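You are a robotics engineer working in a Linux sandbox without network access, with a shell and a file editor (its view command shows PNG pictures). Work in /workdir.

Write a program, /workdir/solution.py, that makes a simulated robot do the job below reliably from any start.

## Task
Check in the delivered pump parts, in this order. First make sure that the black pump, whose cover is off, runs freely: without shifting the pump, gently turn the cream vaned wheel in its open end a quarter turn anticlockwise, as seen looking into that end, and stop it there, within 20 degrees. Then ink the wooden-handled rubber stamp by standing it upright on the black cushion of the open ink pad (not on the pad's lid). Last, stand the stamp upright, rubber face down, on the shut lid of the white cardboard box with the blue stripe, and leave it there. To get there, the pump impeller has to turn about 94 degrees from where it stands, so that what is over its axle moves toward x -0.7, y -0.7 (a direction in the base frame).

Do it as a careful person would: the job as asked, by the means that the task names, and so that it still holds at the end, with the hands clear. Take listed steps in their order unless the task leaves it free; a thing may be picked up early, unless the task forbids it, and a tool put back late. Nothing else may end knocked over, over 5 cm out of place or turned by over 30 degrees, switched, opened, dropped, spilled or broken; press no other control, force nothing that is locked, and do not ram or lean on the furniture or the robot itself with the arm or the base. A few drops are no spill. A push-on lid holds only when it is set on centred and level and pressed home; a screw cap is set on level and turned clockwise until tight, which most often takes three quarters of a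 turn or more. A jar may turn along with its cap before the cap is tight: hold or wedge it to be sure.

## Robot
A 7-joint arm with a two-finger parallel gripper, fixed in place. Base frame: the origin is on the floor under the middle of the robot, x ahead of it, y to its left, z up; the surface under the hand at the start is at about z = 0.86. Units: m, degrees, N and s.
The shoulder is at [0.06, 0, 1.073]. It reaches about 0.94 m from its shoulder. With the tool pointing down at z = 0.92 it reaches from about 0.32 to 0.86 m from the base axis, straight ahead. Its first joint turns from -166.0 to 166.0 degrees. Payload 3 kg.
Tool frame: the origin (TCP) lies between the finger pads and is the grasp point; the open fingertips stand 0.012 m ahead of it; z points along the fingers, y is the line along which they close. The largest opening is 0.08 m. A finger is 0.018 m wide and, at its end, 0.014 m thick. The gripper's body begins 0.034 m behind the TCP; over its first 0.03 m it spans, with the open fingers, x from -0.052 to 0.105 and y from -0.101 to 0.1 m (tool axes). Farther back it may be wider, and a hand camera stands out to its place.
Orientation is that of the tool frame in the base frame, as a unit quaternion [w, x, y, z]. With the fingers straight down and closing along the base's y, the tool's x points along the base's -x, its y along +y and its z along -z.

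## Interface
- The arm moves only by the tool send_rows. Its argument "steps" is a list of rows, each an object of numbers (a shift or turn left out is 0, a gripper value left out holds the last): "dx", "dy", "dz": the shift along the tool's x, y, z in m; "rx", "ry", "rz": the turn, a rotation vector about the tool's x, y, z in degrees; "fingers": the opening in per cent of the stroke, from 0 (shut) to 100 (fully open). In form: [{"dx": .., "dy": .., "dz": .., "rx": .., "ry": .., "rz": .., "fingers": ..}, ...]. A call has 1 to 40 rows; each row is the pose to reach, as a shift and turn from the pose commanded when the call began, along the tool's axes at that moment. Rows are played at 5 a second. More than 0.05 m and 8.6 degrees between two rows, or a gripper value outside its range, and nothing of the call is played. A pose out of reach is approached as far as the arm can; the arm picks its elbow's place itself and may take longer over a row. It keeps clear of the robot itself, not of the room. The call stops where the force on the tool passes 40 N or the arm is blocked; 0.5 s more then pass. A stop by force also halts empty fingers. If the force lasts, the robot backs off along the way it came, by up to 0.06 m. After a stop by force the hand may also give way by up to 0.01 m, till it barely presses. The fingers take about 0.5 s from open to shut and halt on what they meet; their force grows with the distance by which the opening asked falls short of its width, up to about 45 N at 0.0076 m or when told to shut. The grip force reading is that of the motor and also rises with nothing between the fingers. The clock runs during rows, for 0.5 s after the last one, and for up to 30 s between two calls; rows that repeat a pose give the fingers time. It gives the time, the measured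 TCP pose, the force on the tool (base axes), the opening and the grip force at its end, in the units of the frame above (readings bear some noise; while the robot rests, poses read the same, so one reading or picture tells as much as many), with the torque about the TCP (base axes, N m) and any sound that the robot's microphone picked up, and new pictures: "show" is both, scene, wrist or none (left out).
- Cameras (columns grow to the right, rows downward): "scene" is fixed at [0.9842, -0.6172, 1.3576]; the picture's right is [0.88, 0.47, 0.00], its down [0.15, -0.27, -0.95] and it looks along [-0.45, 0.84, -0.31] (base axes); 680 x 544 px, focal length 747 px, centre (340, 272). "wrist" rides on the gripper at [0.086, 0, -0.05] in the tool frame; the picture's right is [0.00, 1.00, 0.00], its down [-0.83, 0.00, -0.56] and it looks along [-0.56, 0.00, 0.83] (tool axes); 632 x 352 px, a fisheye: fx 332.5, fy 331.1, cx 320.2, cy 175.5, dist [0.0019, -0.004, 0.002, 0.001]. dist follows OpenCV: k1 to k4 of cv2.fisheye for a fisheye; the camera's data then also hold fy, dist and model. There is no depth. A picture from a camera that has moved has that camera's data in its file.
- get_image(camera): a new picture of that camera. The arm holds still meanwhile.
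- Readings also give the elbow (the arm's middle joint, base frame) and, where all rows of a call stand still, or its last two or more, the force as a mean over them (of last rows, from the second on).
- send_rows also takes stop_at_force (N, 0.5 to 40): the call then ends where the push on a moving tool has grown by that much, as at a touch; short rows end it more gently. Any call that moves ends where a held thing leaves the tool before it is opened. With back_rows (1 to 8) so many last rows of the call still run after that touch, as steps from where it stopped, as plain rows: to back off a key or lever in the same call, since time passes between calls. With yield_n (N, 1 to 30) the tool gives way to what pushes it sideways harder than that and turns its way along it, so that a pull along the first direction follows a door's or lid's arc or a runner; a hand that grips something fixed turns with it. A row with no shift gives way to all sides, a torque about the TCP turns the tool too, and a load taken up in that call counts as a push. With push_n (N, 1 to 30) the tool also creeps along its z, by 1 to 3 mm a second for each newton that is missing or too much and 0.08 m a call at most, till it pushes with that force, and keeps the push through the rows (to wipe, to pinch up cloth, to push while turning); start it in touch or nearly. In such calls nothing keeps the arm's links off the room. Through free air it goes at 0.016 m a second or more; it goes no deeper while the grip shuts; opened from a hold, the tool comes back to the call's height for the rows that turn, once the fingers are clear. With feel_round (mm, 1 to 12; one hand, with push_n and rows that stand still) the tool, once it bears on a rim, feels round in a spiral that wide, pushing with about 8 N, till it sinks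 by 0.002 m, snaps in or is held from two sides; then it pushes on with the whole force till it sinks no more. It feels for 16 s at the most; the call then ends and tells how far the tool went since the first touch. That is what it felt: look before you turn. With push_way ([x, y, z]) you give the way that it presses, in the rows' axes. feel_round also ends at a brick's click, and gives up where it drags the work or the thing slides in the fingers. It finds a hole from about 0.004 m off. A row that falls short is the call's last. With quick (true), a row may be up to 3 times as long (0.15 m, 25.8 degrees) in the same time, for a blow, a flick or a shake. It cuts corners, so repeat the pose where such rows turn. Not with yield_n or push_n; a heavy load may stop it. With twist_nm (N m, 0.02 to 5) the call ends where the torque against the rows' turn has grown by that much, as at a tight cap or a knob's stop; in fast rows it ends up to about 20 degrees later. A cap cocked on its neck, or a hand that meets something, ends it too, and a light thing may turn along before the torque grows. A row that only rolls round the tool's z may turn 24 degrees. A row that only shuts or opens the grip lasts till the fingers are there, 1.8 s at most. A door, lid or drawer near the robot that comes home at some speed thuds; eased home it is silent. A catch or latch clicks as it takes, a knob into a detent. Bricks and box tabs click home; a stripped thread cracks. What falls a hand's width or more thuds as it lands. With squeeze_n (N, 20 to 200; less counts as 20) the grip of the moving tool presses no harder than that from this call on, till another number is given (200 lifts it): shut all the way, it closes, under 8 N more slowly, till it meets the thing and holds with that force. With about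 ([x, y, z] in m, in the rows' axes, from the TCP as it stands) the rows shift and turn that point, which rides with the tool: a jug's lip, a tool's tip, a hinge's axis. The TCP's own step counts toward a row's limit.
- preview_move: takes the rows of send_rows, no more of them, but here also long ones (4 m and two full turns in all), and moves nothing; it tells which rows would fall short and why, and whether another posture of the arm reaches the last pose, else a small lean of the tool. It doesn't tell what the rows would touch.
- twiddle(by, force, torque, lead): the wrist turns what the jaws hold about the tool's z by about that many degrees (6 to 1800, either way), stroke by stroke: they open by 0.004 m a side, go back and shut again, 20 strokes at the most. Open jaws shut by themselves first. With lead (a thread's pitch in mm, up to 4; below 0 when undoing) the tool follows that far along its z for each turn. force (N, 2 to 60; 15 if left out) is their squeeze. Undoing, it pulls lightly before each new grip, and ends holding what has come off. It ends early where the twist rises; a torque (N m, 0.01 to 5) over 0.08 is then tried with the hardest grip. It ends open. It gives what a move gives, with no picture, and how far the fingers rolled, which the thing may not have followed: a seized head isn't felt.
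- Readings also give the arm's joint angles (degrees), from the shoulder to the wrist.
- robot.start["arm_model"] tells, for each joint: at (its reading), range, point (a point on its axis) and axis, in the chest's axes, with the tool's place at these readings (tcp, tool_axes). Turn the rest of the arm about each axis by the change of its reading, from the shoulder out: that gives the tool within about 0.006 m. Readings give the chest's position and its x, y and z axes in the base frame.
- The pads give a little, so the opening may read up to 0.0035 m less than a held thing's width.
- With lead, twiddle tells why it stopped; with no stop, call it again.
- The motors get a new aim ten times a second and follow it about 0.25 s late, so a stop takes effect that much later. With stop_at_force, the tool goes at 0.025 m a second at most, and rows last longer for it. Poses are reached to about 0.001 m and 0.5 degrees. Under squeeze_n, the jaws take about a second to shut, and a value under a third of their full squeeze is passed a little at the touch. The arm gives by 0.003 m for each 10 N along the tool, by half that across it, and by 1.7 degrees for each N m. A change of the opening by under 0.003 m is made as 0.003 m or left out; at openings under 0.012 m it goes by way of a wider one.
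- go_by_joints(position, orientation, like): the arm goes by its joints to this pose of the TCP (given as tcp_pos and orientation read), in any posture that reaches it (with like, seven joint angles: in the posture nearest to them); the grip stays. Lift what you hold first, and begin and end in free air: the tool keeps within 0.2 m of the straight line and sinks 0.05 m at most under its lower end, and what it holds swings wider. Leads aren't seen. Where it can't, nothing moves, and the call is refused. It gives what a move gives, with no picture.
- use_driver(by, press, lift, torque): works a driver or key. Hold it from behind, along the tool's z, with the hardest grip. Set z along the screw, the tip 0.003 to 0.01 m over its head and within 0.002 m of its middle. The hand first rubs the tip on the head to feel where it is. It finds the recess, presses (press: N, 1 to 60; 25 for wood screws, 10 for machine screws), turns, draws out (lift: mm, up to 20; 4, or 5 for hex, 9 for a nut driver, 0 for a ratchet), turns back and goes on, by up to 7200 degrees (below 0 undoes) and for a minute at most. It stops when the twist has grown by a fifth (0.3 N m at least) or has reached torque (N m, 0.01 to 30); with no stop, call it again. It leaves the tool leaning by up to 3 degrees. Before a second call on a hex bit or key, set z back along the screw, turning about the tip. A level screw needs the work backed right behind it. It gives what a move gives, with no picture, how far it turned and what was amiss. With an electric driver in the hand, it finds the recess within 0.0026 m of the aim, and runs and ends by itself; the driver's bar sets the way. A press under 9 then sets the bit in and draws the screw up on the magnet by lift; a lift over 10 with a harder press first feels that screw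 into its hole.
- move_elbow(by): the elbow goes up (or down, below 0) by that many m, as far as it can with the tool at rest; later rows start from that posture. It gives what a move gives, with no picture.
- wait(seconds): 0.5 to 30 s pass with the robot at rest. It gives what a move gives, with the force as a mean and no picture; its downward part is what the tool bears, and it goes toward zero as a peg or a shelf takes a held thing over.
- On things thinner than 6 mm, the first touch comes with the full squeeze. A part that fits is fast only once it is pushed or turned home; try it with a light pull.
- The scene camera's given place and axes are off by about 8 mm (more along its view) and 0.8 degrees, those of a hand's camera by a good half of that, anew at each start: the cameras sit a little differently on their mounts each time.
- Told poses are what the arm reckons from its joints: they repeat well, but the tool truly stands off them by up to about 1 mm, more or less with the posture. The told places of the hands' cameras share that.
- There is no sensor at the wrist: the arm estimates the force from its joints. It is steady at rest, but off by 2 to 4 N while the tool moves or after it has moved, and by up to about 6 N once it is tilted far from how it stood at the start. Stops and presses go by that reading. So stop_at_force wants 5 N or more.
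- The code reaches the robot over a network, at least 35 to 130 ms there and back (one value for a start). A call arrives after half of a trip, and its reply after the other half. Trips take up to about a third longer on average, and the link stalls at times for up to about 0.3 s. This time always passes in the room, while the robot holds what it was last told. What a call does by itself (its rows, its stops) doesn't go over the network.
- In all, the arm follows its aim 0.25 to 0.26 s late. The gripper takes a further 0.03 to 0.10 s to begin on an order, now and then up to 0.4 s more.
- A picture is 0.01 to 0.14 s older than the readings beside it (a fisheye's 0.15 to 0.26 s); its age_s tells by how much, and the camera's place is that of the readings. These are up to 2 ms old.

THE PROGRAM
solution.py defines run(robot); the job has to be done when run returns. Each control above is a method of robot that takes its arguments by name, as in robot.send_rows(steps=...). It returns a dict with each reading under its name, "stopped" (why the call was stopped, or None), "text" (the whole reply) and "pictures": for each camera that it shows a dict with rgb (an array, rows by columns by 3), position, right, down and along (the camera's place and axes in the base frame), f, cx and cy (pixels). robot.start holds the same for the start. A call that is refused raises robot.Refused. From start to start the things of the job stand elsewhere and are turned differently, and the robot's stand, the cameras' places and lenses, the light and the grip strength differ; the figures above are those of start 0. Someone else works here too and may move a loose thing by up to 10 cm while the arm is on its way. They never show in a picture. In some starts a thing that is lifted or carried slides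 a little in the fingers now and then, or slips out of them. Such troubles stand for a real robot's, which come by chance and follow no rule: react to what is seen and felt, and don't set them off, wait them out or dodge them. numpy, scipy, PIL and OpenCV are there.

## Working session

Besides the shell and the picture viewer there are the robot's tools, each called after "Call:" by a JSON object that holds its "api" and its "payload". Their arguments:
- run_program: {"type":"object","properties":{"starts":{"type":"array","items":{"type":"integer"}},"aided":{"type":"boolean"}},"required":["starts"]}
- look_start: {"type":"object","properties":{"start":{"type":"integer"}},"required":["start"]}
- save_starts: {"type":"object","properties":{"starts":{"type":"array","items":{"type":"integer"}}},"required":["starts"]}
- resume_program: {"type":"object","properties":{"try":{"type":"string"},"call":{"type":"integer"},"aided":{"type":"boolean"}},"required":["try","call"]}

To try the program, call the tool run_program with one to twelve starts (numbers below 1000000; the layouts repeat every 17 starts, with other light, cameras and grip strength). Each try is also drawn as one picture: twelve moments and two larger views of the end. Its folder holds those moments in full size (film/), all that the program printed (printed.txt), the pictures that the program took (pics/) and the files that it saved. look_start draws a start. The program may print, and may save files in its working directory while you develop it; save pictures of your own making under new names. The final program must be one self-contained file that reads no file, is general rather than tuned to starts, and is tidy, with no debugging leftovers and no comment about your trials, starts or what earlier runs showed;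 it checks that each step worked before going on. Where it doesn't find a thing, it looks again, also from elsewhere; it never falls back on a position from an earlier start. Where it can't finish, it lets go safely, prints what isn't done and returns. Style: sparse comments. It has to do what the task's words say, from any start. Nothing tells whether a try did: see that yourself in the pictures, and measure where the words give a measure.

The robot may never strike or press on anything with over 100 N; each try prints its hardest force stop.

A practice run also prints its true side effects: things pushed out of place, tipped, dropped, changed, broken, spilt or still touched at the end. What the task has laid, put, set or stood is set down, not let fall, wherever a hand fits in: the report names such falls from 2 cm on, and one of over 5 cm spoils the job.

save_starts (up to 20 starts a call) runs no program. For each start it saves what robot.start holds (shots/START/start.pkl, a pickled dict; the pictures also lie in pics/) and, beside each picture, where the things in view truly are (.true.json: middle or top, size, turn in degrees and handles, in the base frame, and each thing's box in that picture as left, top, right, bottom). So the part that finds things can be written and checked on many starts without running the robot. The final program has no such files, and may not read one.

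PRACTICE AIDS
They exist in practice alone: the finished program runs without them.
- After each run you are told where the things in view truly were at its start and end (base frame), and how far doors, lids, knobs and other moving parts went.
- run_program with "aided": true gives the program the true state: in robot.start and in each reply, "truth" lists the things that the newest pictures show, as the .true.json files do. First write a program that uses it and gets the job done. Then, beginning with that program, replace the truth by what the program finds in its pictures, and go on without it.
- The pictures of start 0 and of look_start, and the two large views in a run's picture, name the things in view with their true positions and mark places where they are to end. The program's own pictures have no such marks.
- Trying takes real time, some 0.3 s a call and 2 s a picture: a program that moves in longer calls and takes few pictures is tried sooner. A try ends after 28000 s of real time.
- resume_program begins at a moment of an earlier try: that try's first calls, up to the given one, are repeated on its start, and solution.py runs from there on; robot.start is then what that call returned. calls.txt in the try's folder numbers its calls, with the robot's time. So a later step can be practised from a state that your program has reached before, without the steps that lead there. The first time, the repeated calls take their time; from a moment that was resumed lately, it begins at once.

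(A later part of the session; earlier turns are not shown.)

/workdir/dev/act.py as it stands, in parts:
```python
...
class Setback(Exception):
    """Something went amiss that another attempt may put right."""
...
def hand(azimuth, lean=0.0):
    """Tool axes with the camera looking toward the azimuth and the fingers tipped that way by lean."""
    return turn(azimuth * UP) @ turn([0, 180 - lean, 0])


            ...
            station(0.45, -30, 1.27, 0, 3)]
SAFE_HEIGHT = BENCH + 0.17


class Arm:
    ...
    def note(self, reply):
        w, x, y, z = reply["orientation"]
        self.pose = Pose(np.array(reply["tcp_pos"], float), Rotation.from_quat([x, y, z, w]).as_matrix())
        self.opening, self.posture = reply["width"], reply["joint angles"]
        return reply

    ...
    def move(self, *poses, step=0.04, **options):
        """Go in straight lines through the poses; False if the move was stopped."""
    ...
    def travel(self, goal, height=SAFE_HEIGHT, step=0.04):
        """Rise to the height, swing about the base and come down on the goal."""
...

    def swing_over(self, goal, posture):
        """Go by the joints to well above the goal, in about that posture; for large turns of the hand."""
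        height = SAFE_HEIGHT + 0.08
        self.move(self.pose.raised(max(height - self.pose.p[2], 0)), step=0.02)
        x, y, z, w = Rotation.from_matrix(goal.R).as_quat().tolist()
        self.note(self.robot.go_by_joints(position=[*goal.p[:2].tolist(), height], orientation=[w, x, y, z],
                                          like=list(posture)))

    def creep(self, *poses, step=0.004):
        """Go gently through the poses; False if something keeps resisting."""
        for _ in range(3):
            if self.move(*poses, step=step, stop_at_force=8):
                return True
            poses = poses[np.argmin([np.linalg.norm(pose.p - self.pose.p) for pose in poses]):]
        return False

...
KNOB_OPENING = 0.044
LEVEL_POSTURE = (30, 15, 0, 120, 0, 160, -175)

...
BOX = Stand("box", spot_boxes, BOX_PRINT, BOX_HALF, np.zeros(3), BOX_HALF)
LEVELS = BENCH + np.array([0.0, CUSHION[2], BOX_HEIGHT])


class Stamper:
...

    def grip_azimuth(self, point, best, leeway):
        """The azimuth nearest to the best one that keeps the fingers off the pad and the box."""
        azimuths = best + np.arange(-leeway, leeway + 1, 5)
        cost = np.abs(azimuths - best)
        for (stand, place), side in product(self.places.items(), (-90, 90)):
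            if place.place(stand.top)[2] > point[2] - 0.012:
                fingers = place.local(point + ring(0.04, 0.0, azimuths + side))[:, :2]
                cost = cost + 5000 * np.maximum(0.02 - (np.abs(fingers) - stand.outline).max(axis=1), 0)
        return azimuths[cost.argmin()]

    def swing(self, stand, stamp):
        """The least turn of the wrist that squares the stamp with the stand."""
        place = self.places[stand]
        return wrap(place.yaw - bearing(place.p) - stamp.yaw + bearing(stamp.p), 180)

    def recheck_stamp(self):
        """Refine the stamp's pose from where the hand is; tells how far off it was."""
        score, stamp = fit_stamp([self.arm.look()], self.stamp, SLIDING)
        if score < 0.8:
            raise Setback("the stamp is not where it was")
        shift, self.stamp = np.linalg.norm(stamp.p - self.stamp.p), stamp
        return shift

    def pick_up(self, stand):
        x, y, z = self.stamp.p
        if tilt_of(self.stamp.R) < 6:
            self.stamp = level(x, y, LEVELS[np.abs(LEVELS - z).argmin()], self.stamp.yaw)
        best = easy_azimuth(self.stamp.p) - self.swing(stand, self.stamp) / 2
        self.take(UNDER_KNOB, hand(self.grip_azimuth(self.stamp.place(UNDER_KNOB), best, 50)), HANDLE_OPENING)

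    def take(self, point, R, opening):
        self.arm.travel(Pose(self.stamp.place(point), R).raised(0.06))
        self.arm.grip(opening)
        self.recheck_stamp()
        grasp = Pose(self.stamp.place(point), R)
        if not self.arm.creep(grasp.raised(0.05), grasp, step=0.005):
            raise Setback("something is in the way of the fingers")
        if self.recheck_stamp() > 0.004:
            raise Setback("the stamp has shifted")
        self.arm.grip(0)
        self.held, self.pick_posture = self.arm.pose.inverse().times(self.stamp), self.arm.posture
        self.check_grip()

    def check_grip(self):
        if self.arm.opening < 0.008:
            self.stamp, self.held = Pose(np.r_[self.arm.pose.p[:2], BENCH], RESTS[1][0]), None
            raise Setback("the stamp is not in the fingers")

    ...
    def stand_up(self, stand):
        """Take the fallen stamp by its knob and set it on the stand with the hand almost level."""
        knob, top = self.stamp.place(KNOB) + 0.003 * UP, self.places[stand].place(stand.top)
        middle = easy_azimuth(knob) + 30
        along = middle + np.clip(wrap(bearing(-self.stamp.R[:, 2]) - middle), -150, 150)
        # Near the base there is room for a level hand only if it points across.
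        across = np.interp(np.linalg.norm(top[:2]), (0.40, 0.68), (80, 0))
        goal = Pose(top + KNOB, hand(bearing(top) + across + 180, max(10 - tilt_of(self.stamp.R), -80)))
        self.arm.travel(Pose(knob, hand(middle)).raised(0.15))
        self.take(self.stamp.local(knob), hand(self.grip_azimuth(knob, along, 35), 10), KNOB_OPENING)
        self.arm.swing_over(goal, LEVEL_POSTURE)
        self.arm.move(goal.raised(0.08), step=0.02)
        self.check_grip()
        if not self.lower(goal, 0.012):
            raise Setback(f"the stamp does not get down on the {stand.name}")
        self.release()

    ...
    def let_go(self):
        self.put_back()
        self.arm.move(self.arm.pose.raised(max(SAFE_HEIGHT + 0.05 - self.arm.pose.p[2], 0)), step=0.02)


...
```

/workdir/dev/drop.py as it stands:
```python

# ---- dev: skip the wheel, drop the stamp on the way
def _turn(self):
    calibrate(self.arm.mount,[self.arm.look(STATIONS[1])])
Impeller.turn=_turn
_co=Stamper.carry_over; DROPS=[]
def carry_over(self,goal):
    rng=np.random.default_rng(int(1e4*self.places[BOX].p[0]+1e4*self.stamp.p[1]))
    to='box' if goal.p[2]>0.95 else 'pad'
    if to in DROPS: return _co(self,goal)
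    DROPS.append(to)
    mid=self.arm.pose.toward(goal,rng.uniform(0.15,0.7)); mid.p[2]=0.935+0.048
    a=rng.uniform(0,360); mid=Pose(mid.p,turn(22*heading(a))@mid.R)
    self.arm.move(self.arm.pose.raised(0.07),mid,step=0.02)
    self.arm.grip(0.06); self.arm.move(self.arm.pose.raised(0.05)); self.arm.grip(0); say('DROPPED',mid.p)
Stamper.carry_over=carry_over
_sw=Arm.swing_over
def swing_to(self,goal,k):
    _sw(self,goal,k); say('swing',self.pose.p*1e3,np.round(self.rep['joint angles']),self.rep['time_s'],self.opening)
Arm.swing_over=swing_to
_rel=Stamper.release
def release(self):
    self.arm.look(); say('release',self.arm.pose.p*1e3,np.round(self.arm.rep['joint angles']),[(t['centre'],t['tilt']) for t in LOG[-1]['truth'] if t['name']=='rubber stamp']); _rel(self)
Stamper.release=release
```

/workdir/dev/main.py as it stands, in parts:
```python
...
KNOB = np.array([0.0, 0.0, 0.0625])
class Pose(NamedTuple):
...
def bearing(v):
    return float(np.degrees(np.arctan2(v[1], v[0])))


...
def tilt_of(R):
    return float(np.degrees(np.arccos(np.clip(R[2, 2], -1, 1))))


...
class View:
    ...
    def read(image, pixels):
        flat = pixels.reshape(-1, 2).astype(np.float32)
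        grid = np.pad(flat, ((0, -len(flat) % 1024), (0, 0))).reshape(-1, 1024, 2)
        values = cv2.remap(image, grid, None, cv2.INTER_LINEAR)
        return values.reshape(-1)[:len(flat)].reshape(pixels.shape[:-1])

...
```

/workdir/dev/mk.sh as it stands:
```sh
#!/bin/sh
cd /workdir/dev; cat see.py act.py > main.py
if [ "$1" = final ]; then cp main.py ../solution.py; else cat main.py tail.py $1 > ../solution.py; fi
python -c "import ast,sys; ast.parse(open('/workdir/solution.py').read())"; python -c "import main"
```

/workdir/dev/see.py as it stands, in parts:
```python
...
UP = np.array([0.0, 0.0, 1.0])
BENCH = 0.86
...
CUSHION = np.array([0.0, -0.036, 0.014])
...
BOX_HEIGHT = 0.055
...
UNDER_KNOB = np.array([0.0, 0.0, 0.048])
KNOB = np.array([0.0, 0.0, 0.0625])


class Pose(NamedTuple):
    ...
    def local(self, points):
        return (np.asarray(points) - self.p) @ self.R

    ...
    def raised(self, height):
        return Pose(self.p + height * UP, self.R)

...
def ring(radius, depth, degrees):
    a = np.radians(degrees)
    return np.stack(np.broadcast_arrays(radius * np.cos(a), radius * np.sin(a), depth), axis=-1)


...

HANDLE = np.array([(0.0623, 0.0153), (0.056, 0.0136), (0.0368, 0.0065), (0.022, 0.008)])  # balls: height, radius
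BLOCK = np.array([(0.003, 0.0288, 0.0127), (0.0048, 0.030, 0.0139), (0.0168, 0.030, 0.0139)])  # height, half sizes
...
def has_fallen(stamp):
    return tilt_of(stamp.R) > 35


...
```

Call:
{"api": "run_program", "payload": {"starts": [0], "aided": true}}

```text
start 0: the program ran to its end; ended at 41 s after 54 calls; force stops 0; side effects: none; picture: runs/015_start0/film.png
truly, at the start (base frame, m): pump impeller middle [0.243, 0.62, 0.918], turned to -3.9 degrees (shut 0.0, open 360.0); rubber stamp middle [0.686, 0.357, 0.899], turned -144.0 degrees; ink pad top [0.623, 0.186, 0.874], turned -176.0 degrees; taper plug box lid middle [0.566, 0.558, 0.914], turned to -0.0 degrees (shut 0.0, open 150.0); small wing nut middle [0.235, 0.577, 0.945], turned 45.0 degrees; small wing nut middle [0.28, 0.622, 0.954], turned 45.0 degrees; small wing nut middle [0.241, 0.583, 0.881], turned 45.0 degrees; ink pad middle [0.626, 0.15, 0.868], turned -176.0 degrees; lock washer box lid middle [0.463, 0.603, 0.903], turned to -0.0 degrees (shut 0.0, open 150.0); lock washer box middle [0.464, 0.604, 0.881], turned -55.0 degrees; small wing nut middle [0.286, 0.628, 0.89], turned 45.0 degrees; taper plug box middle [0.564, 0.556, 0.887], turned -46.0 degrees; cap screw box lid middle [0.514, 0.636, 0.915], turned to -0.0 degrees (shut 0.0, open 150.0); cap screw box middle [0.512, 0.635, 0.887], turned -48.0 degrees; pump head middle [0.734, 0.282, 0.886], turned -45.0 degrees
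truly, at the end (base frame, m): pump impeller middle [0.243, 0.62, 0.918], turned to -3.9 degrees (shut 0.0, open 360.0); rubber stamp middle [0.686, 0.357, 0.899], turned -144.0 degrees; ink pad top [0.623, 0.186, 0.874], turned -176.0 degrees; taper plug box lid middle [0.566, 0.558, 0.914], turned to -0.0 degrees (shut 0.0, open 150.0); cap screw box lid middle [0.514, 0.636, 0.915], turned to -0.0 degrees (shut 0.0, open 150.0); taper plug box middle [0.564, 0.556, 0.887], turned -46.0 degrees; lock washer box lid middle [0.463, 0.603, 0.903], turned to -0.0 degrees (shut 0.0, open 150.0); cap screw box middle [0.512, 0.635, 0.887], turned -48.0 degrees; clamp arm middle [0.704, 0.602, 0.894], turned to -0.0 degrees (shut 0.0, open 90.0); rusty cup brush middle [0.569, 0.709, 0.898], turned -155.0 degrees; stripping disc middle [0.637, 0.676, 0.905], turned -46.0 degrees; lock washer box middle [0.464, 0.604, 0.881], turned -55.0 degrees; old file handle middle [0.688, 0.654, 0.878], turned -44.0 degrees; clamp lever middle [0.699, 0.601, 0.869], turned to -0.0 degrees (shut 0.0, open 40.0); wool polishing bonnet middle [0.73, 0.745, 0.938], turned -46.0 degrees; toggle clamp middle [0.745, 0.631, 0.882], turned -55.0 degrees
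truly, parts that move: pump impeller turns from 0 (shut) to 360 (open) degrees: -3.9 at the start, -3.9 to -3.9 on the way, -3.9 at the end; taper plug box lid turns from 0 (shut) to 150 (open) degrees: -0 at the start, -0 to -0 on the way, -0 at the end; lock washer box lid turns from 0 (shut) to 150 (open) degrees: -0 at the start, -0 to -0 on the way, -0 at the end; cap screw box lid turns from 0 (shut) to 150 (open) degrees: -0 at the start, -0 to -0 on the way, -0 at the end; button slides from 0 (shut) to 2 (open) mm: -0 at the start, -0 to -0 on the way, -0 at the end; clamp arm turns from 0 (shut) to 90 (open) degrees: -0 at the start, -0 to -0 on the way, -0 at the end; clamp lever turns from 0 (shut) to 40 (open) degrees: -0 at the start, -0 to -0 on the way, -0 at the end
0.42 34 50 [ 24. -43.  -9. 170.  91.  62.  54.] every row is in reach
0.42 34 65 [  8. -31.  -0. 161.  81.  84.  50.] every row is in reach
0.42 34 80 [  5. -20.   1. 152.  71.  97.  46.] every row is in reach
0.53 45 50 [ -5. -23.  36. 151. 107.  75.  51.] every row is in reach
0.53 45 65 [ -8. -13.  34. 143.  91.  84.  49.] every row is in reach
0.53 45 80 [ -8.  -3.  34. 133.  77.  92.  48.] every row is in reach
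0.57 10 50 [-33. -15.  26. 145. 102.  71.  49.] every row is in reach
0.57 10 65 [-34.  -6.  23. 137.  87.  82.  49.] every row is in reach
0.57 10 80 [-17.   3.   5. 127.  74.  93.  49.] every row is in reach
0.65 17 50 [ -8.  -0.  13. 131. 101.  63.  49.] every row is in reach
0.65 17 65 [  8.   6.  -7. 123.  88.  78.  52.] every row is in reach
0.65 17 80 [ -4.  14.   3. 112.  76.  90.  53.] every row is in reach
0.72 45 50 [ 48.  12. -11. 115. 104.  60.  52.] every row is in reach
0.72 45 65 [ 41.  18.  -8. 107.  91.  75.  56.] every row is in reach
0.72 45 80 [14. 28. 21. 95. 72. 81. 60.] every row is in reach
0.8 44 50 [ 45.  25.  -9.  97. 102.  59.  59.] every row is in reach
0.8 44 65 [41. 32. -9. 87. 92. 75. 63.] every row is in reach
0.8 44 80 [ 1. 52. 51. 74. 46. 69. 74.] every row is in reach
```

```bash
cd /workdir/dev && python - <<'E'
s=open('act.py').read()
a=s.index("        # Near the base there is room"); b=s.index("        self.arm.travel(Pose(knob, hand(middle))")
s=s[:a]+'''        # The wrist gets the hand level only when it points across the arm.
        goal = Pose(top + KNOB, hand(bearing(top) - 115, max(10 - tilt_of(self.stamp.R), -80)))
'''+s[b:]
s=s.replace("LEVEL_POSTURE = (30, 15, 0, 120, 0, 160, -175)","LEVEL_POSTURE = (10, 0, 0, 130, 88, 80, 50)")
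open('act.py','w').write(s)
E
./mk.sh drop.py
```

```text
(no output)
```

Call:
{"api": "run_program", "payload": {"starts": [0,7,3,9], "aided": true}}

```text
start 0: the program ran to its end; ended at 286 s after 176 calls; force stops 0; side effects: none; picture: runs/016_start0/film.png
truly, at the start (base frame, m): pump impeller middle [0.243, 0.62, 0.918], turned to -3.9 degrees (shut 0.0, open 360.0); rubber stamp middle [0.686, 0.357, 0.899], turned -144.0 degrees; ink pad top [0.623, 0.186, 0.874], turned -176.0 degrees; taper plug box lid middle [0.566, 0.558, 0.914], turned to -0.0 degrees (shut 0.0, open 150.0); small wing nut middle [0.235, 0.577, 0.945], turned 45.0 degrees; small wing nut middle [0.28, 0.622, 0.954], turned 45.0 degrees; small wing nut middle [0.241, 0.583, 0.881], turned 45.0 degrees; ink pad middle [0.626, 0.15, 0.868], turned -176.0 degrees; lock washer box lid middle [0.463, 0.603, 0.903], turned to -0.0 degrees (shut 0.0, open 150.0); lock washer box middle [0.464, 0.604, 0.881], turned -55.0 degrees; small wing nut middle [0.286, 0.628, 0.89], turned 45.0 degrees; taper plug box middle [0.564, 0.556, 0.887], turned -46.0 degrees; cap screw box lid middle [0.514, 0.636, 0.915], turned to -0.0 degrees (shut 0.0, open 150.0); cap screw box middle [0.512, 0.635, 0.887], turned -48.0 degrees; pump head middle [0.734, 0.282, 0.886], turned -45.0 degrees
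truly, at the end (base frame, m): pump impeller middle [0.243, 0.62, 0.918], turned to -3.9 degrees (shut 0.0, open 360.0); rubber stamp middle [0.566, 0.558, 0.954], turned 20.0 degrees; ink pad top [0.623, 0.186, 0.874], turned -176.0 degrees; taper plug box lid middle [0.566, 0.558, 0.914], turned to -0.0 degrees (shut 0.0, open 150.0); cap screw box lid middle [0.514, 0.636, 0.915], turned to -0.0 degrees (shut 0.0, open 150.0); taper plug box middle [0.564, 0.556, 0.887], turned -46.0 degrees; lock washer box lid middle [0.463, 0.603, 0.903], turned to -0.0 degrees (shut 0.0, open 150.0); cap screw box middle [0.512, 0.635, 0.887], turned -48.0 degrees; lock washer box middle [0.464, 0.604, 0.881], turned -55.0 degrees; clamp arm middle [0.704, 0.602, 0.894], turned to -0.0 degrees (shut 0.0, open 90.0); rusty cup brush middle [0.569, 0.709, 0.898], turned -155.0 degrees; stripping disc middle [0.637, 0.676, 0.905], turned -46.0 degrees; clamp lever middle [0.699, 0.601, 0.869], turned to -0.0 degrees (shut 0.0, open 40.0); old file handle middle [0.688, 0.654, 0.878], turned -44.0 degrees; small wing nut middle [0.28, 0.622, 0.954], turned 45.0 degrees; toggle clamp middle [0.745, 0.631, 0.882], turned -55.0 degrees
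truly, parts that move: pump impeller turns from 0 (shut) to 360 (open) degrees: -3.9 at the start, -3.9 to -3.9 on the way, -3.9 at the end; taper plug box lid turns from 0 (shut) to 150 (open) degrees: -0 at the start, -0 to -0 on the way, -0 at the end; lock washer box lid turns from 0 (shut) to 150 (open) degrees: -0 at the start, -0 to -0 on the way, -0 at the end; cap screw box lid turns from 0 (shut) to 150 (open) degrees: -0 at the start, -0 to -0 on the way, -0 at the end; clamp arm turns from 0 (shut) to 90 (open) degrees: -0 at the start, -0 to -0 on the way, -0 at the end; clamp lever turns from 0 (shut) to 40 (open) degrees: -0 at the start, -0 to -0 on the way, -0 at the end; button slides from 0 (shut) to 2 (open) mm: -0 at the start, -0 to -0 on the way, -0 at the end
Trying again: the stamp is not in the fingers.
The stamp stands on the ink pad.
Trying again: the stamp is not in the fingers.
The stamp stands on the box.

start 7: the program ran to its end; ended at 283 s after 176 calls; force stops 0; side effects: stamp tipped; stamp was dropped, not set down; picture: runs/016_start7/film.png
truly, at the start (base frame, m): pump impeller middle [0.173, 0.62, 0.918], turned to -3.9 degrees (shut 0.0, open 360.0); rubber stamp middle [0.52, 0.333, 0.899], turned -180.0 degrees; ink pad top [0.368, 0.288, 0.874], turned -115.0 degrees; taper plug box lid middle [0.496, 0.558, 0.914], turned to -0.0 degrees (shut 0.0, open 150.0); ink pad middle [0.401, 0.272, 0.868], turned -115.0 degrees; pump head middle [0.664, 0.282, 0.886], turned -45.0 degrees
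truly, at the end (base frame, m): pump impeller middle [0.173, 0.62, 0.918], turned to -3.9 degrees (shut 0.0, open 360.0); rubber stamp middle [0.364, 0.177, 0.876], turned 25.0 degrees; ink pad top [0.367, 0.288, 0.874], turned -116.0 degrees; taper plug box lid middle [0.496, 0.558, 0.914], turned to -0.0 degrees (shut 0.0, open 150.0); ink pad middle [0.4, 0.273, 0.868], turned -116.0 degrees; pump head middle [0.664, 0.282, 0.886], turned -45.0 degrees; taper plug box middle [0.494, 0.556, 0.887], turned -46.0 degrees; lock washer box lid middle [0.392, 0.603, 0.903], turned to -0.0 degrees (shut 0.0, open 150.0); lock washer box middle [0.394, 0.604, 0.881], turned -55.0 degrees; small wing nut middle [0.164, 0.577, 0.945], turned 45.0 degrees; cap screw box lid middle [0.444, 0.636, 0.915], turned to -0.0 degrees (shut 0.0, open 150.0); small wing nut middle [0.209, 0.622, 0.954], turned 45.0 degrees; small wing nut middle [0.171, 0.583, 0.881], turned 45.0 degrees; cap screw box middle [0.442, 0.635, 0.887], turned -48.0 degrees
truly, parts that move: pump impeller turns from 0 (shut) to 360 (open) degrees: -3.9 at the start, -3.9 to -3.9 on the way, -3.9 at the end; taper plug box lid turns from 0 (shut) to 150 (open) degrees: -0 at the start, -0 to -0 on the way, -0 at the end; lock washer box lid turns from 0 (shut) to 150 (open) degrees: -0 at the start, -0 to -0 on the way, -0 at the end; cap screw box lid turns from 0 (shut) to 150 (open) degrees: -0 at the start, -0 to -0 on the way, -0 at the end; clamp arm turns from 0 (shut) to 90 (open) degrees: -0 at the start, -0 to -0 on the way, -0 at the end; clamp lever turns from 0 (shut) to 40 (open) degrees: -0 at the start, -0 to -0 on the way, -0 at the end; button slides from 0 (shut) to 2 (open) mm: -0 at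 the start, -0 to -0 on the way, -0 at the end
Trying again: the stamp is not in the fingers.
Trying again: the stamp has shifted.
Trying again: the stamp has shifted.
Trying again: the stamp has shifted.
Trying again: the stamp has shifted.
Trying again: the stamp has shifted.
Trying again: the stamp has shifted.
Stopped because the stamp does not come to stand on the ink pad. Not done: inking the stamp, standing the stamp on the box.

start 3: the program ran to its end; ended at 387 s after 219 calls; force stops 0; side effects: none; picture: runs/016_start3/film.png
truly, at the start (base frame, m): pump impeller middle [0.208, 0.584, 0.918], turned to -3.9 degrees (shut 0.0, open 360.0); rubber stamp middle [0.564, 0.313, 0.899], turned 11.0 degrees; ink pad top [0.566, 0.097, 0.874], turned 56.0 degrees; taper plug box lid middle [0.531, 0.522, 0.914], turned to -0.0 degrees (shut 0.0, open 150.0); small wing nut middle [0.245, 0.587, 0.954], turned 45.0 degrees; small wing nut middle [0.2, 0.541, 0.945], turned 45.0 degrees; lock washer box lid middle [0.427, 0.567, 0.903], turned to -0.0 degrees (shut 0.0, open 150.0); small wing nut middle [0.251, 0.593, 0.89], turned 45.0 degrees; lock washer box middle [0.429, 0.569, 0.881], turned -55.0 degrees; cap screw box lid middle [0.479, 0.601, 0.915], turned to -0.0 degrees (shut 0.0, open 150.0); small wing nut middle [0.206, 0.548, 0.881], turned 45.0 degrees; taper plug box middle [0.529, 0.521, 0.887], turned -46.0 degrees; cap screw box middle [0.477, 0.599, 0.887], turned -48.0 degrees; water pump middle [0.151, 0.641, 0.912], turned 45.0 degrees; rusty cup brush middle [0.534, 0.673, 0.898], turned -155.0 degrees; screw bag middle [0.448, 0.755, 0.871], turned -45.0 degrees
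truly, at the end (base frame, m): pump impeller middle [0.208, 0.584, 0.918], turned to -3.9 degrees (shut 0.0, open 360.0); rubber stamp middle [0.53, 0.528, 0.954], turned 19.0 degrees; ink pad top [0.566, 0.094, 0.874], turned 56.0 degrees; taper plug box lid middle [0.531, 0.522, 0.914], turned to -0.0 degrees (shut 0.0, open 150.0); cap screw box lid middle [0.479, 0.601, 0.915], turned to -0.0 degrees (shut 0.0, open 150.0); taper plug box middle [0.529, 0.521, 0.887], turned -46.0 degrees; lock washer box lid middle [0.427, 0.567, 0.903], turned to -0.0 degrees (shut 0.0, open 150.0); cap screw box middle [0.477, 0.599, 0.887], turned -48.0 degrees; lock washer box middle [0.429, 0.569, 0.881], turned -55.0 degrees; clamp arm middle [0.669, 0.566, 0.894], turned to -0.0 degrees (shut 0.0, open 90.0); rusty cup brush middle [0.534, 0.673, 0.898], turned -155.0 degrees; stripping disc middle [0.602, 0.64, 0.905], turned -46.0 degrees; clamp lever middle [0.664, 0.565, 0.869], turned to -0.0 degrees (shut 0.0, open 40.0); old file handle middle [0.653, 0.618, 0.878], turned -44.0 degrees; small wing nut middle [0.245, 0.587, 0.954], turned 45.0 degrees; toggle clamp middle [0.71, 0.596, 0.882], turned -56.0 degrees
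truly, parts that move: pump impeller turns from 0 (shut) to 360 (open) degrees: -3.9 at the start, -3.9 to -3.9 on the way, -3.9 at the end; taper plug box lid turns from 0 (shut) to 150 (open) degrees: -0 at the start, -0 to -0 on the way, -0 at the end; lock washer box lid turns from 0 (shut) to 150 (open) degrees: -0 at the start, -0 to -0 on the way, -0 at the end; cap screw box lid turns from 0 (shut) to 150 (open) degrees: -0 at the start, -0 to -0 on the way, -0 at the end; clamp arm turns from 0 (shut) to 90 (open) degrees: -0 at the start, -0 to -0 on the way, -0 at the end; clamp lever turns from 0 (shut) to 40 (open) degrees: -0 at the start, -0 to -0 on the way, -0 at the end; button slides from 0 (shut) to 2 (open) mm: -0 at the start, -0 to -0 on the way, -0 at the end; parts scale tare button slides from 0 (shut) to 2 (open) mm: -0 at the start, -0 to -0 on the way, -0 at the end
Trying again: the stamp is not in the fingers.
The stamp stands on the ink pad.
Trying again: the stamp is not in the fingers.
Trying again: the stamp is not in the fingers.
The stamp stands on the box.

start 9: the program ran to its end; ended at 381 s after 199 calls; force stops 1, the hardest at 54 N; side effects: stamp tipped; picture: runs/016_start9/film.png
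truly, at the start (base frame, m): pump impeller middle [0.208, 0.584, 0.918], turned to -3.9 degrees (shut 0.0, open 360.0); rubber stamp middle [0.478, 0.406, 0.899], turned 157.0 degrees; ink pad top [0.517, 0.174, 0.874], turned -109.0 degrees; taper plug box lid middle [0.531, 0.523, 0.914], turned to -0.0 degrees (shut 0.0, open 150.0); small wing nut middle [0.245, 0.587, 0.954], turned 45.0 degrees; small wing nut middle [0.199, 0.541, 0.945], turned 45.0 degrees; small wing nut middle [0.251, 0.593, 0.89], turned 45.0 degrees; small wing nut middle [0.206, 0.548, 0.881], turned 45.0 degrees; water pump middle [0.151, 0.641, 0.912], turned 45.0 degrees; lock washer box lid middle [0.427, 0.567, 0.903], turned to -0.0 degrees (shut 0.0, open 150.0); lock washer box middle [0.429, 0.569, 0.881], turned -55.0 degrees; cap screw box lid middle [0.479, 0.601, 0.915], turned to -0.0 degrees (shut 0.0, open 150.0); cap screw box middle [0.477, 0.6, 0.887], turned -48.0 degrees; taper plug box middle [0.529, 0.521, 0.887], turned -46.0 degrees; screw bag middle [0.448, 0.755, 0.871], turned -45.0 degrees; pump cord middle [0.377, 0.796, 0.88]
truly, at the end (base frame, m): pump impeller middle [0.208, 0.584, 0.918], turned to -3.9 degrees (shut 0.0, open 360.0); rubber stamp middle [0.464, 0.413, 0.882], turned -86.0 degrees; ink pad top [0.517, 0.174, 0.874], turned -109.0 degrees; taper plug box lid middle [0.531, 0.523, 0.914], turned to -0.0 degrees (shut 0.0, open 150.0); ink pad middle [0.551, 0.162, 0.868], turned -109.0 degrees; pump head middle [0.699, 0.247, 0.886], turned -45.0 degrees; wood moisture meter middle [0.866, 0.159, 0.872], turned -45.0 degrees; taper plug box middle [0.53, 0.521, 0.887], turned -46.0 degrees
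truly, parts that move: pump impeller turns from 0 (shut) to 360 (open) degrees: -3.9 at the start, -3.9 to -3.9 on the way, -3.9 at the end; taper plug box lid turns from 0 (shut) to 150 (open) degrees: -0 at the start, -0 to -0 on the way, -0 at the end; lock washer box lid turns from 0 (shut) to 150 (open) degrees: -0 at the start, -0 to -0 on the way, -0 at the end; cap screw box lid turns from 0 (shut) to 150 (open) degrees: -0 at the start, -0 to -0 on the way, -0 at the end; clamp arm turns from 0 (shut) to 90 (open) degrees: -0 at the start, -0 to -0 on the way, -0 at the end; clamp lever turns from 0 (shut) to 40 (open) degrees: -0 at the start, -0 to -0 on the way, -0 at the end; button slides from 0 (shut) to 2 (open) mm: -0 at the start, -0 to -0 on the way, -0 at the end; parts scale tare button slides from 0 (shut) to 2 (open) mm: -0 at the start, -0 to -0 on the way, -0 at the end
Trying again: the stamp is not in the fingers.
Trying again: the stamp has shifted.
Trying again: the stamp has shifted.
Trying again: the stamp is not in the fingers.
Trying again: the stamp is not where it was.
Trying again: the stamp is not where it was.
Trying again: the stamp is not where it was.
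Stopped because the stamp does not come to stand on the ink pad. Not done: inking the stamp, standing the stamp on the box.
```

```bash
cd /workdir/runs && sed -n '/DROPPED/,$p' 016_start7/notes.txt | grep -vE "fit_pad|print" | cut -c1-120 | sed -n 3,20p; echo; sed -n '/DROPPED/,$p' 016_start9/notes.txt | grep -E "recheck|STOP|swing|release|fit |true" | uniq | cut -c1-150 | awk '!s[$0]++' | head -48; echo; grep -E "swing|release|STOP" 016_start3/notes.txt | cut -c1-150
```

```text
     true [0.364, 0.177, 0.876] 89 25.0 [0.859, 0.892]
look 11 measure_stamp t 68.8 [ 439.3  336.2 1060.5] w 0.08 q [ 26  -3  22 123 -22  68 -63] miss 0.8
     true [0.364, 0.177, 0.876] 89 25.0 [0.859, 0.892]
look 12 measure_stamp t 72.7 [ 369.   170.3 1046.5] w 0.08 q [ 27 -34   2 155  -1  59 -87] miss 0.9
     true [0.364, 0.177, 0.876] 89 25.0 [0.859, 0.892]
     fit 0.89 [360.9 177.3 875.8] tilt 88.3 yaw 26 foot 874.6
     fit 0.89 [360.8 177.2 875.8] tilt 87.7 yaw 26 foot 874.2
look 13 <genexpr> t 78.1 [ 374.5  242.6 1059. ] w 0.08 q [ 19 -27  18 147   9  60 -25] miss 0.8
look 14 recheck_stamp t 85.7 [371.8 156.1 939.8] w 0.0439 q [  33  -22  -10  164   10   39 -100] 
     true [0.364, 0.177, 0.876] 89 25.0 [0.859, 0.892]
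     fit 0.97 [360.4 178.1 875.8] tilt 88.3 yaw 26 foot 874.6
look 15 recheck_stamp t 90.4 [370.4 157.2 879.4] w 0.0439 q [  37  -11  -12  165   17   27 -107] 
     true [0.364, 0.177, 0.876] 89 25.0 [0.859, 0.892]
     fit 0.93 [358.7 174.6 875.8] tilt 88.3 yaw 33 foot 874.6
swing [ 368.6  258.  1110.1] [ 28. -30.  10. 142.   6.  64.   0.] 98.9 0.08
look 16 measure_stamp t 103.4 [ 329.3  232.3 1075.3] w 0.08 q [ 41 -30   9 147 -17  72 -61] miss 0.8
     true [0.364, 0.177, 0.876] 89 25.0 [0.859, 0.892]
look 17 measure_stamp t 106.8 [ 365.7  166.7 1047. ] w 0.08 q [ 39 -35  -9 155  -8  60 -81] miss 0.4

     true [0.473, 0.378, 0.882] 108 -79.0 [0.841, 0.924]
     fit 0.89 [472.9 376.2 883.1] tilt 106.2 yaw -81 foot 893.9
look 17 recheck_stamp t 114.2 [469.4 397.9 939.4] w 0.0437 q [ 57  15 -11 120  -9  49 112] 
     fit 0.96 [473.2 375.6 883.1] tilt 106.2 yaw -80 foot 893.9
look 18 recheck_stamp t 118.9 [469.2 398.4 882.4] w 0.0437 q [ 56  21 -11 121  -9  41 113] 
     fit 0.89 [478.  377.8 883.1] tilt 106.2 yaw -66 foot 893.9
swing [ 368.2  258.6 1110.1] [ 90. -41. -42. 141. -29.  71.  29.] 127.4 0.0798
     fit 0.88 [473.2 376.  884. ] tilt 106.1 yaw -81 foot 894.8
look 22 recheck_stamp t 154.1 [469.8 397.8 941.2] w 0.0437 q [112  38 -71 118  33  55  84] 
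     fit 0.96 [472.8 376.7 884. ] tilt 106.1 yaw -80 foot 894.8
  t 158.0 STOP stopped in row 14: the force on the tool changed by as much  [468.4 399.5 883.2] [-0.5, -0.8, 1.0] 0.0437
look 23 recheck_stamp t 160.0 [468.9 399.2 882.8] w 0.0437 q [107  43 -64 119  38  49  82] 
     fit 0.88 [474.  377.5 884. ] tilt 106.1 yaw -75 foot 894.8
swing [ 368.7  257.5 1110.2] [ 91. -41. -43. 141. -29.  71.  30.] 168.6 0.0798
     fit 0.89 [473.2 376.1 883.2] tilt 106.1 yaw -81 foot 894.0
look 27 recheck_stamp t 195.3 [469.4 398.2 939.5] w 0.0437 q [112  39 -71 118  34  55  84] 
     fit 0.96 [473.  375.9 883.2] tilt 106.1 yaw -80 foot 894.0
look 28 recheck_stamp t 200.0 [469.8 398.5 882.2] w 0.0437 q [107  43 -64 119  39  49  81] 
     fit 0.89 [472.7 376.3 883.2] tilt 106.1 yaw -81 foot 894.0
  t 203.0 STOP stopped in row 5: the held thing left the tool; the commande [469.7 398.5 962.1] [-0.5, -0.7, 0.1] 0.0
  t 204.8 STOP the force on the tool passed its limit at 54 N (the readings [493.6 327.8 935.6] [5.1, -7.0, -0.8] 0.0
swing [493.6 327.8 935.6] [ 93.  28. -63. 119.  42.  64.  81.] 204.8 0.0
swing [ 368.7  258.5 1110.3] [ 90. -41. -43. 141. -29.  71.  29.] 215.5 0.0798
     true [0.464, 0.413, 0.882] 108 -86.0 [0.841, 0.924]
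     fit 0.90 [463.2 411.1 883. ] tilt 106.1 yaw -89 foot 893.8
     fit 0.90 [463.3 411.1 882.6] tilt 105.9 yaw -92 foot 893.3
look 35 recheck_stamp t 260.2 [463.  433.2 939.1] w 0.0439 q [  70   23  -24  108    7   60 -200] 
     fit 0.94 [462.5 410.1 883. ] tilt 106.1 yaw -88 foot 893.8
look 36 recheck_stamp t 264.8 [461.9 433.2 881.9] w 0.0439 q [  68   28  -21  110    9   53 -201] 
     fit 0.23 [441.3 391.9 883. ] tilt 106.1 yaw -90 foot 893.8
swing [ 368.5  257.6 1110.4] [ 90. -41. -42. 141. -29.  71.  29.] 276.6 0.0798
     fit 0.89 [463.3 411.  883.8] tilt 106.0 yaw -90 foot 894.5
     fit 0.89 [463.3 411.2 883.6] tilt 106.1 yaw -89 foot 894.4
look 40 recheck_stamp t 304.0 [462.5 433.1 940.3] w 0.0439 q [  76   24  -31  108   11   61 -202] 
     fit 0.94 [462.7 410.7 883.6] tilt 106.1 yaw -89 foot 894.4
look 41 recheck_stamp t 308.9 [462.5 434.1 882. ] w 0.0439 q [  75   29  -30  110   14   54 -205] 
     fit 0.21 [443.5 394.8 883.6] tilt 106.1 yaw -91 foot 894.4
swing [ 368.6  257.9 1110.1] [ 90. -41. -43. 141. -29.  71.  29.] 320.7 0.0798
     fit 0.90 [463.4 410.9 883.7] tilt 106.4 yaw -90 foot 894.7
     fit 0.89 [463.4 411.2 883.2] tilt 106.0 yaw -89 foot 894.0
look 45 recheck_stamp t 347.8 [462.3 432.9 940.5] w 0.0439 q [  77   24  -32  108   11   61 -203] 
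     fit 0.94 [462.7 410.7 883.7] tilt 106.4 yaw -90 foot 894.7
look 46 recheck_stamp t 352.7 [461.9 434.4 881.8] w 0.0439 q [  74   29  -28  110   14   54 -204] 
     fit 0.18 [445.4 397.8 883.7] tilt 106.4 yaw -95 foot 894.7
swing [ 368.3  258.1 1110. ] [ 90. -41. -42. 141. -29.  71.  29.] 364.5 0.0798
     fit 0.90 [463.4 411.1 883.4] tilt 106.1 yaw -88 foot 894.2

swing [ 566.6   94.1 1109.5] [  1.  -6. -11. 136.  82.  76.  52.] 130.3 0.0293
  t 137.9 STOP stopped in row 10: the force on the tool changed by as much  [566.2  94.  940. ] [-0.5, -1.1, 1.3] 0.0293
look 20 release t 139.1 [566.1  94.1 940. ] w 0.0293 q [  0  15 -10 136  90  77  30] 
release [566.1  94.1 940. ] [  0.  15. -10. 136.  90.  77.  30.] [([0.561, 0.098, 0.92], 17)]
swing [ 368.8  258.3 1110. ] [ 76. -34. -32. 142. -20.  67.  21.] 149.0 0.08
  t 184.4 STOP stopped in row 7: the force on the tool changed by as much a [567.3  97.4 920.5] [-1.2, -0.2, 1.9] 0.025
look 27 release t 185.6 [567.3  97.4 920.5] w 0.025 q [ 65  12 -54 134  20  38 -70] 
release [567.3  97.4 920.5] [ 65.  12. -54. 134.  20.  38. -70.] [([0.567, 0.096, 0.913], 1)]
  t 289.3 STOP stopped in row 4: the held thing left the tool; the commande [437.2 243.  952.5] [-1.4, 0.0, 0.9] 0.0
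swing [ 531.1  521.3 1110.3] [ 13.  24.  25. 101.  82.  66.  59.] 292.6 0.0
swing [ 368.8  258.1 1109.3] [ 77. -34. -32. 142. -20.  67.  22.] 301.5 0.08
swing [ 530.9  520.7 1109.8] [ 12.  24.  25. 102.  82.  65.  58.] 352.6 0.0297
  t 360.4 STOP stopped in row 13: the force on the tool changed by as much  [530.9 520.6 975.6] [-0.6, -2.5, 0.4] 0.0297
look 51 release t 361.6 [531.  520.5 975.6] w 0.0297 q [ 14  36  24 102  83  63  45] 
release [531.  520.5 975.6] [ 14.  36.  24. 102.  83.  63.  45.] [([0.53, 0.525, 0.956], 6)]
swing [ 368.7  257.9 1110.3] [ 76. -34. -32. 142. -20.  67.  22.] 371.5 0.0798
```

```bash
cd /workdir/dev && python - <<'E'
s=open('act.py').read()
a=s.index('    def swing_over'); b=s.index('    def creep')
s=s[:a]+'''    def rise(self, height):
        for _ in range(3):
            if self.pose.p[2] < height - 0.01:
                self.move(self.pose.raised(height - self.pose.p[2]), step=0.02)

    def swing_over(self, goal, posture):
        """Go by the joints to well above the goal, in about that posture; for large turns of the hand."""
        self.rise(SWING_HEIGHT)
        x, y, z, w = Rotation.from_matrix(goal.R).as_quat().tolist()
        self.note(self.robot.go_by_joints(position=[*goal.p[:2].tolist(), SWING_HEIGHT], orientation=[w, x, y, z],
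                                          like=list(posture)))

'''+s[b:]
s=s.replace("SAFE_HEIGHT = BENCH + 0.17\n","SAFE_HEIGHT = BENCH + 0.17\nSWING_HEIGHT = BENCH + 0.28\n")
s=s.replace("        self.arm.move(self.arm.pose.raised(max(SAFE_HEIGHT + 0.05 - self.arm.pose.p[2], 0)), step=0.02)\n","        self.arm.rise(SAFE_HEIGHT + 0.05)\n")
a=s.index('    def grip_azimuth'); b=s.index('    def swing(self')
s=s[:a]+'''    def grip_azimuth(self, point, best, leeway):
        """The azimuth nearest to the best one that keeps the hand off the pad and the box."""
        azimuths = best + np.arange(-leeway, leeway + 1, 5)
        cost = np.abs(azimuths - best)
        for (stand, place), (radius, side, height) in product(self.places.items(), HAND_PARTS):
            if place.place(stand.top)[2] > point[2] + height:
                parts = place.local(point + ring(radius, 0.0, azimuths + side))[:, :2]
                cost = cost + 5000 * np.maximum(0.02 - (np.abs(parts) - stand.outline).max(axis=1), 0)
        return azimuths[cost.argmin()]

'''+s[b:]
s=s.replace('''LEVEL_POSTURE =''','''# Fingers, body and camera about the grasp point: radius, direction from the azimuth, lowest height.
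HAND_PARTS = [(0.04, 90, -0.012), (0.04, -90, -0.012), (0.085, 90, 0.028), (0.085, -90, 0.028), (0.085, 180, 0.02)]
LEVEL_POSTURE =''')
s=s.replace('''LEVELS = BENCH + np.array([0.0, CUSHION[2], BOX_HEIGHT])
''','''

def surface_near(z):
    return min((BENCH, BENCH + CUSHION[2], BENCH + BOX_HEIGHT), key=lambda surface: abs(surface - z))
''').replace("LEVELS[np.abs(LEVELS - z).argmin()]","surface_near(z)")
s=s.replace('''        if not self.arm.creep(grasp.raised(0.05), grasp, step=0.005):
            raise Setback("something is in the way of the fingers")
        if self.recheck_stamp() > 0.004:
''','''        self.arm.creep(grasp.raised(0.05), grasp, step=0.005)
        if np.linalg.norm(self.arm.pose.p - grasp.p) > 0.005:
            raise Setback("something is in the way of the hand")
        if not has_fallen(self.stamp) and self.recheck_stamp() > 0.004:
''')
s=s.replace('''        knob, top = self.stamp.place(KNOB) + 0.003 * UP, self.places[stand].place(stand.top)
''','''        knob, top = self.stamp.place(KNOB), self.places[stand].place(stand.top)
        knob[2] = surface_near(knob[2] - KNOB_RADIUS) + KNOB_RADIUS + 0.001
''')
s=s.replace('''        self.arm.swing_over(goal, LEVEL_POSTURE)
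        self.arm.move(goal.raised(0.08), step=0.02)
        self.check_grip()
''','''        self.arm.rise(SWING_HEIGHT)
        self.check_grip()
        self.arm.swing_over(goal, LEVEL_POSTURE)
        self.check_grip()
        self.arm.move(goal.raised(0.08), step=0.02)
        self.check_grip()
''')
open('act.py','w').write(s)
s=open('see.py').read()
s=s.replace("KNOB = np.array([0.0, 0.0, 0.0625])\n","KNOB = np.array([0.0, 0.0, 0.0623])\nKNOB_RADIUS = 0.0153\n").replace("HANDLE = np.array([(0.0623, 0.0153),","HANDLE = np.array([(KNOB[2], KNOB_RADIUS),")
s=s.replace("(0.022, 0.008)])  # balls: height, radius","(0.022, 0.008)])  # height, radius")
open('see.py','w').write(s)
E
./mk.sh drop.py
```

```text
(no output)
```

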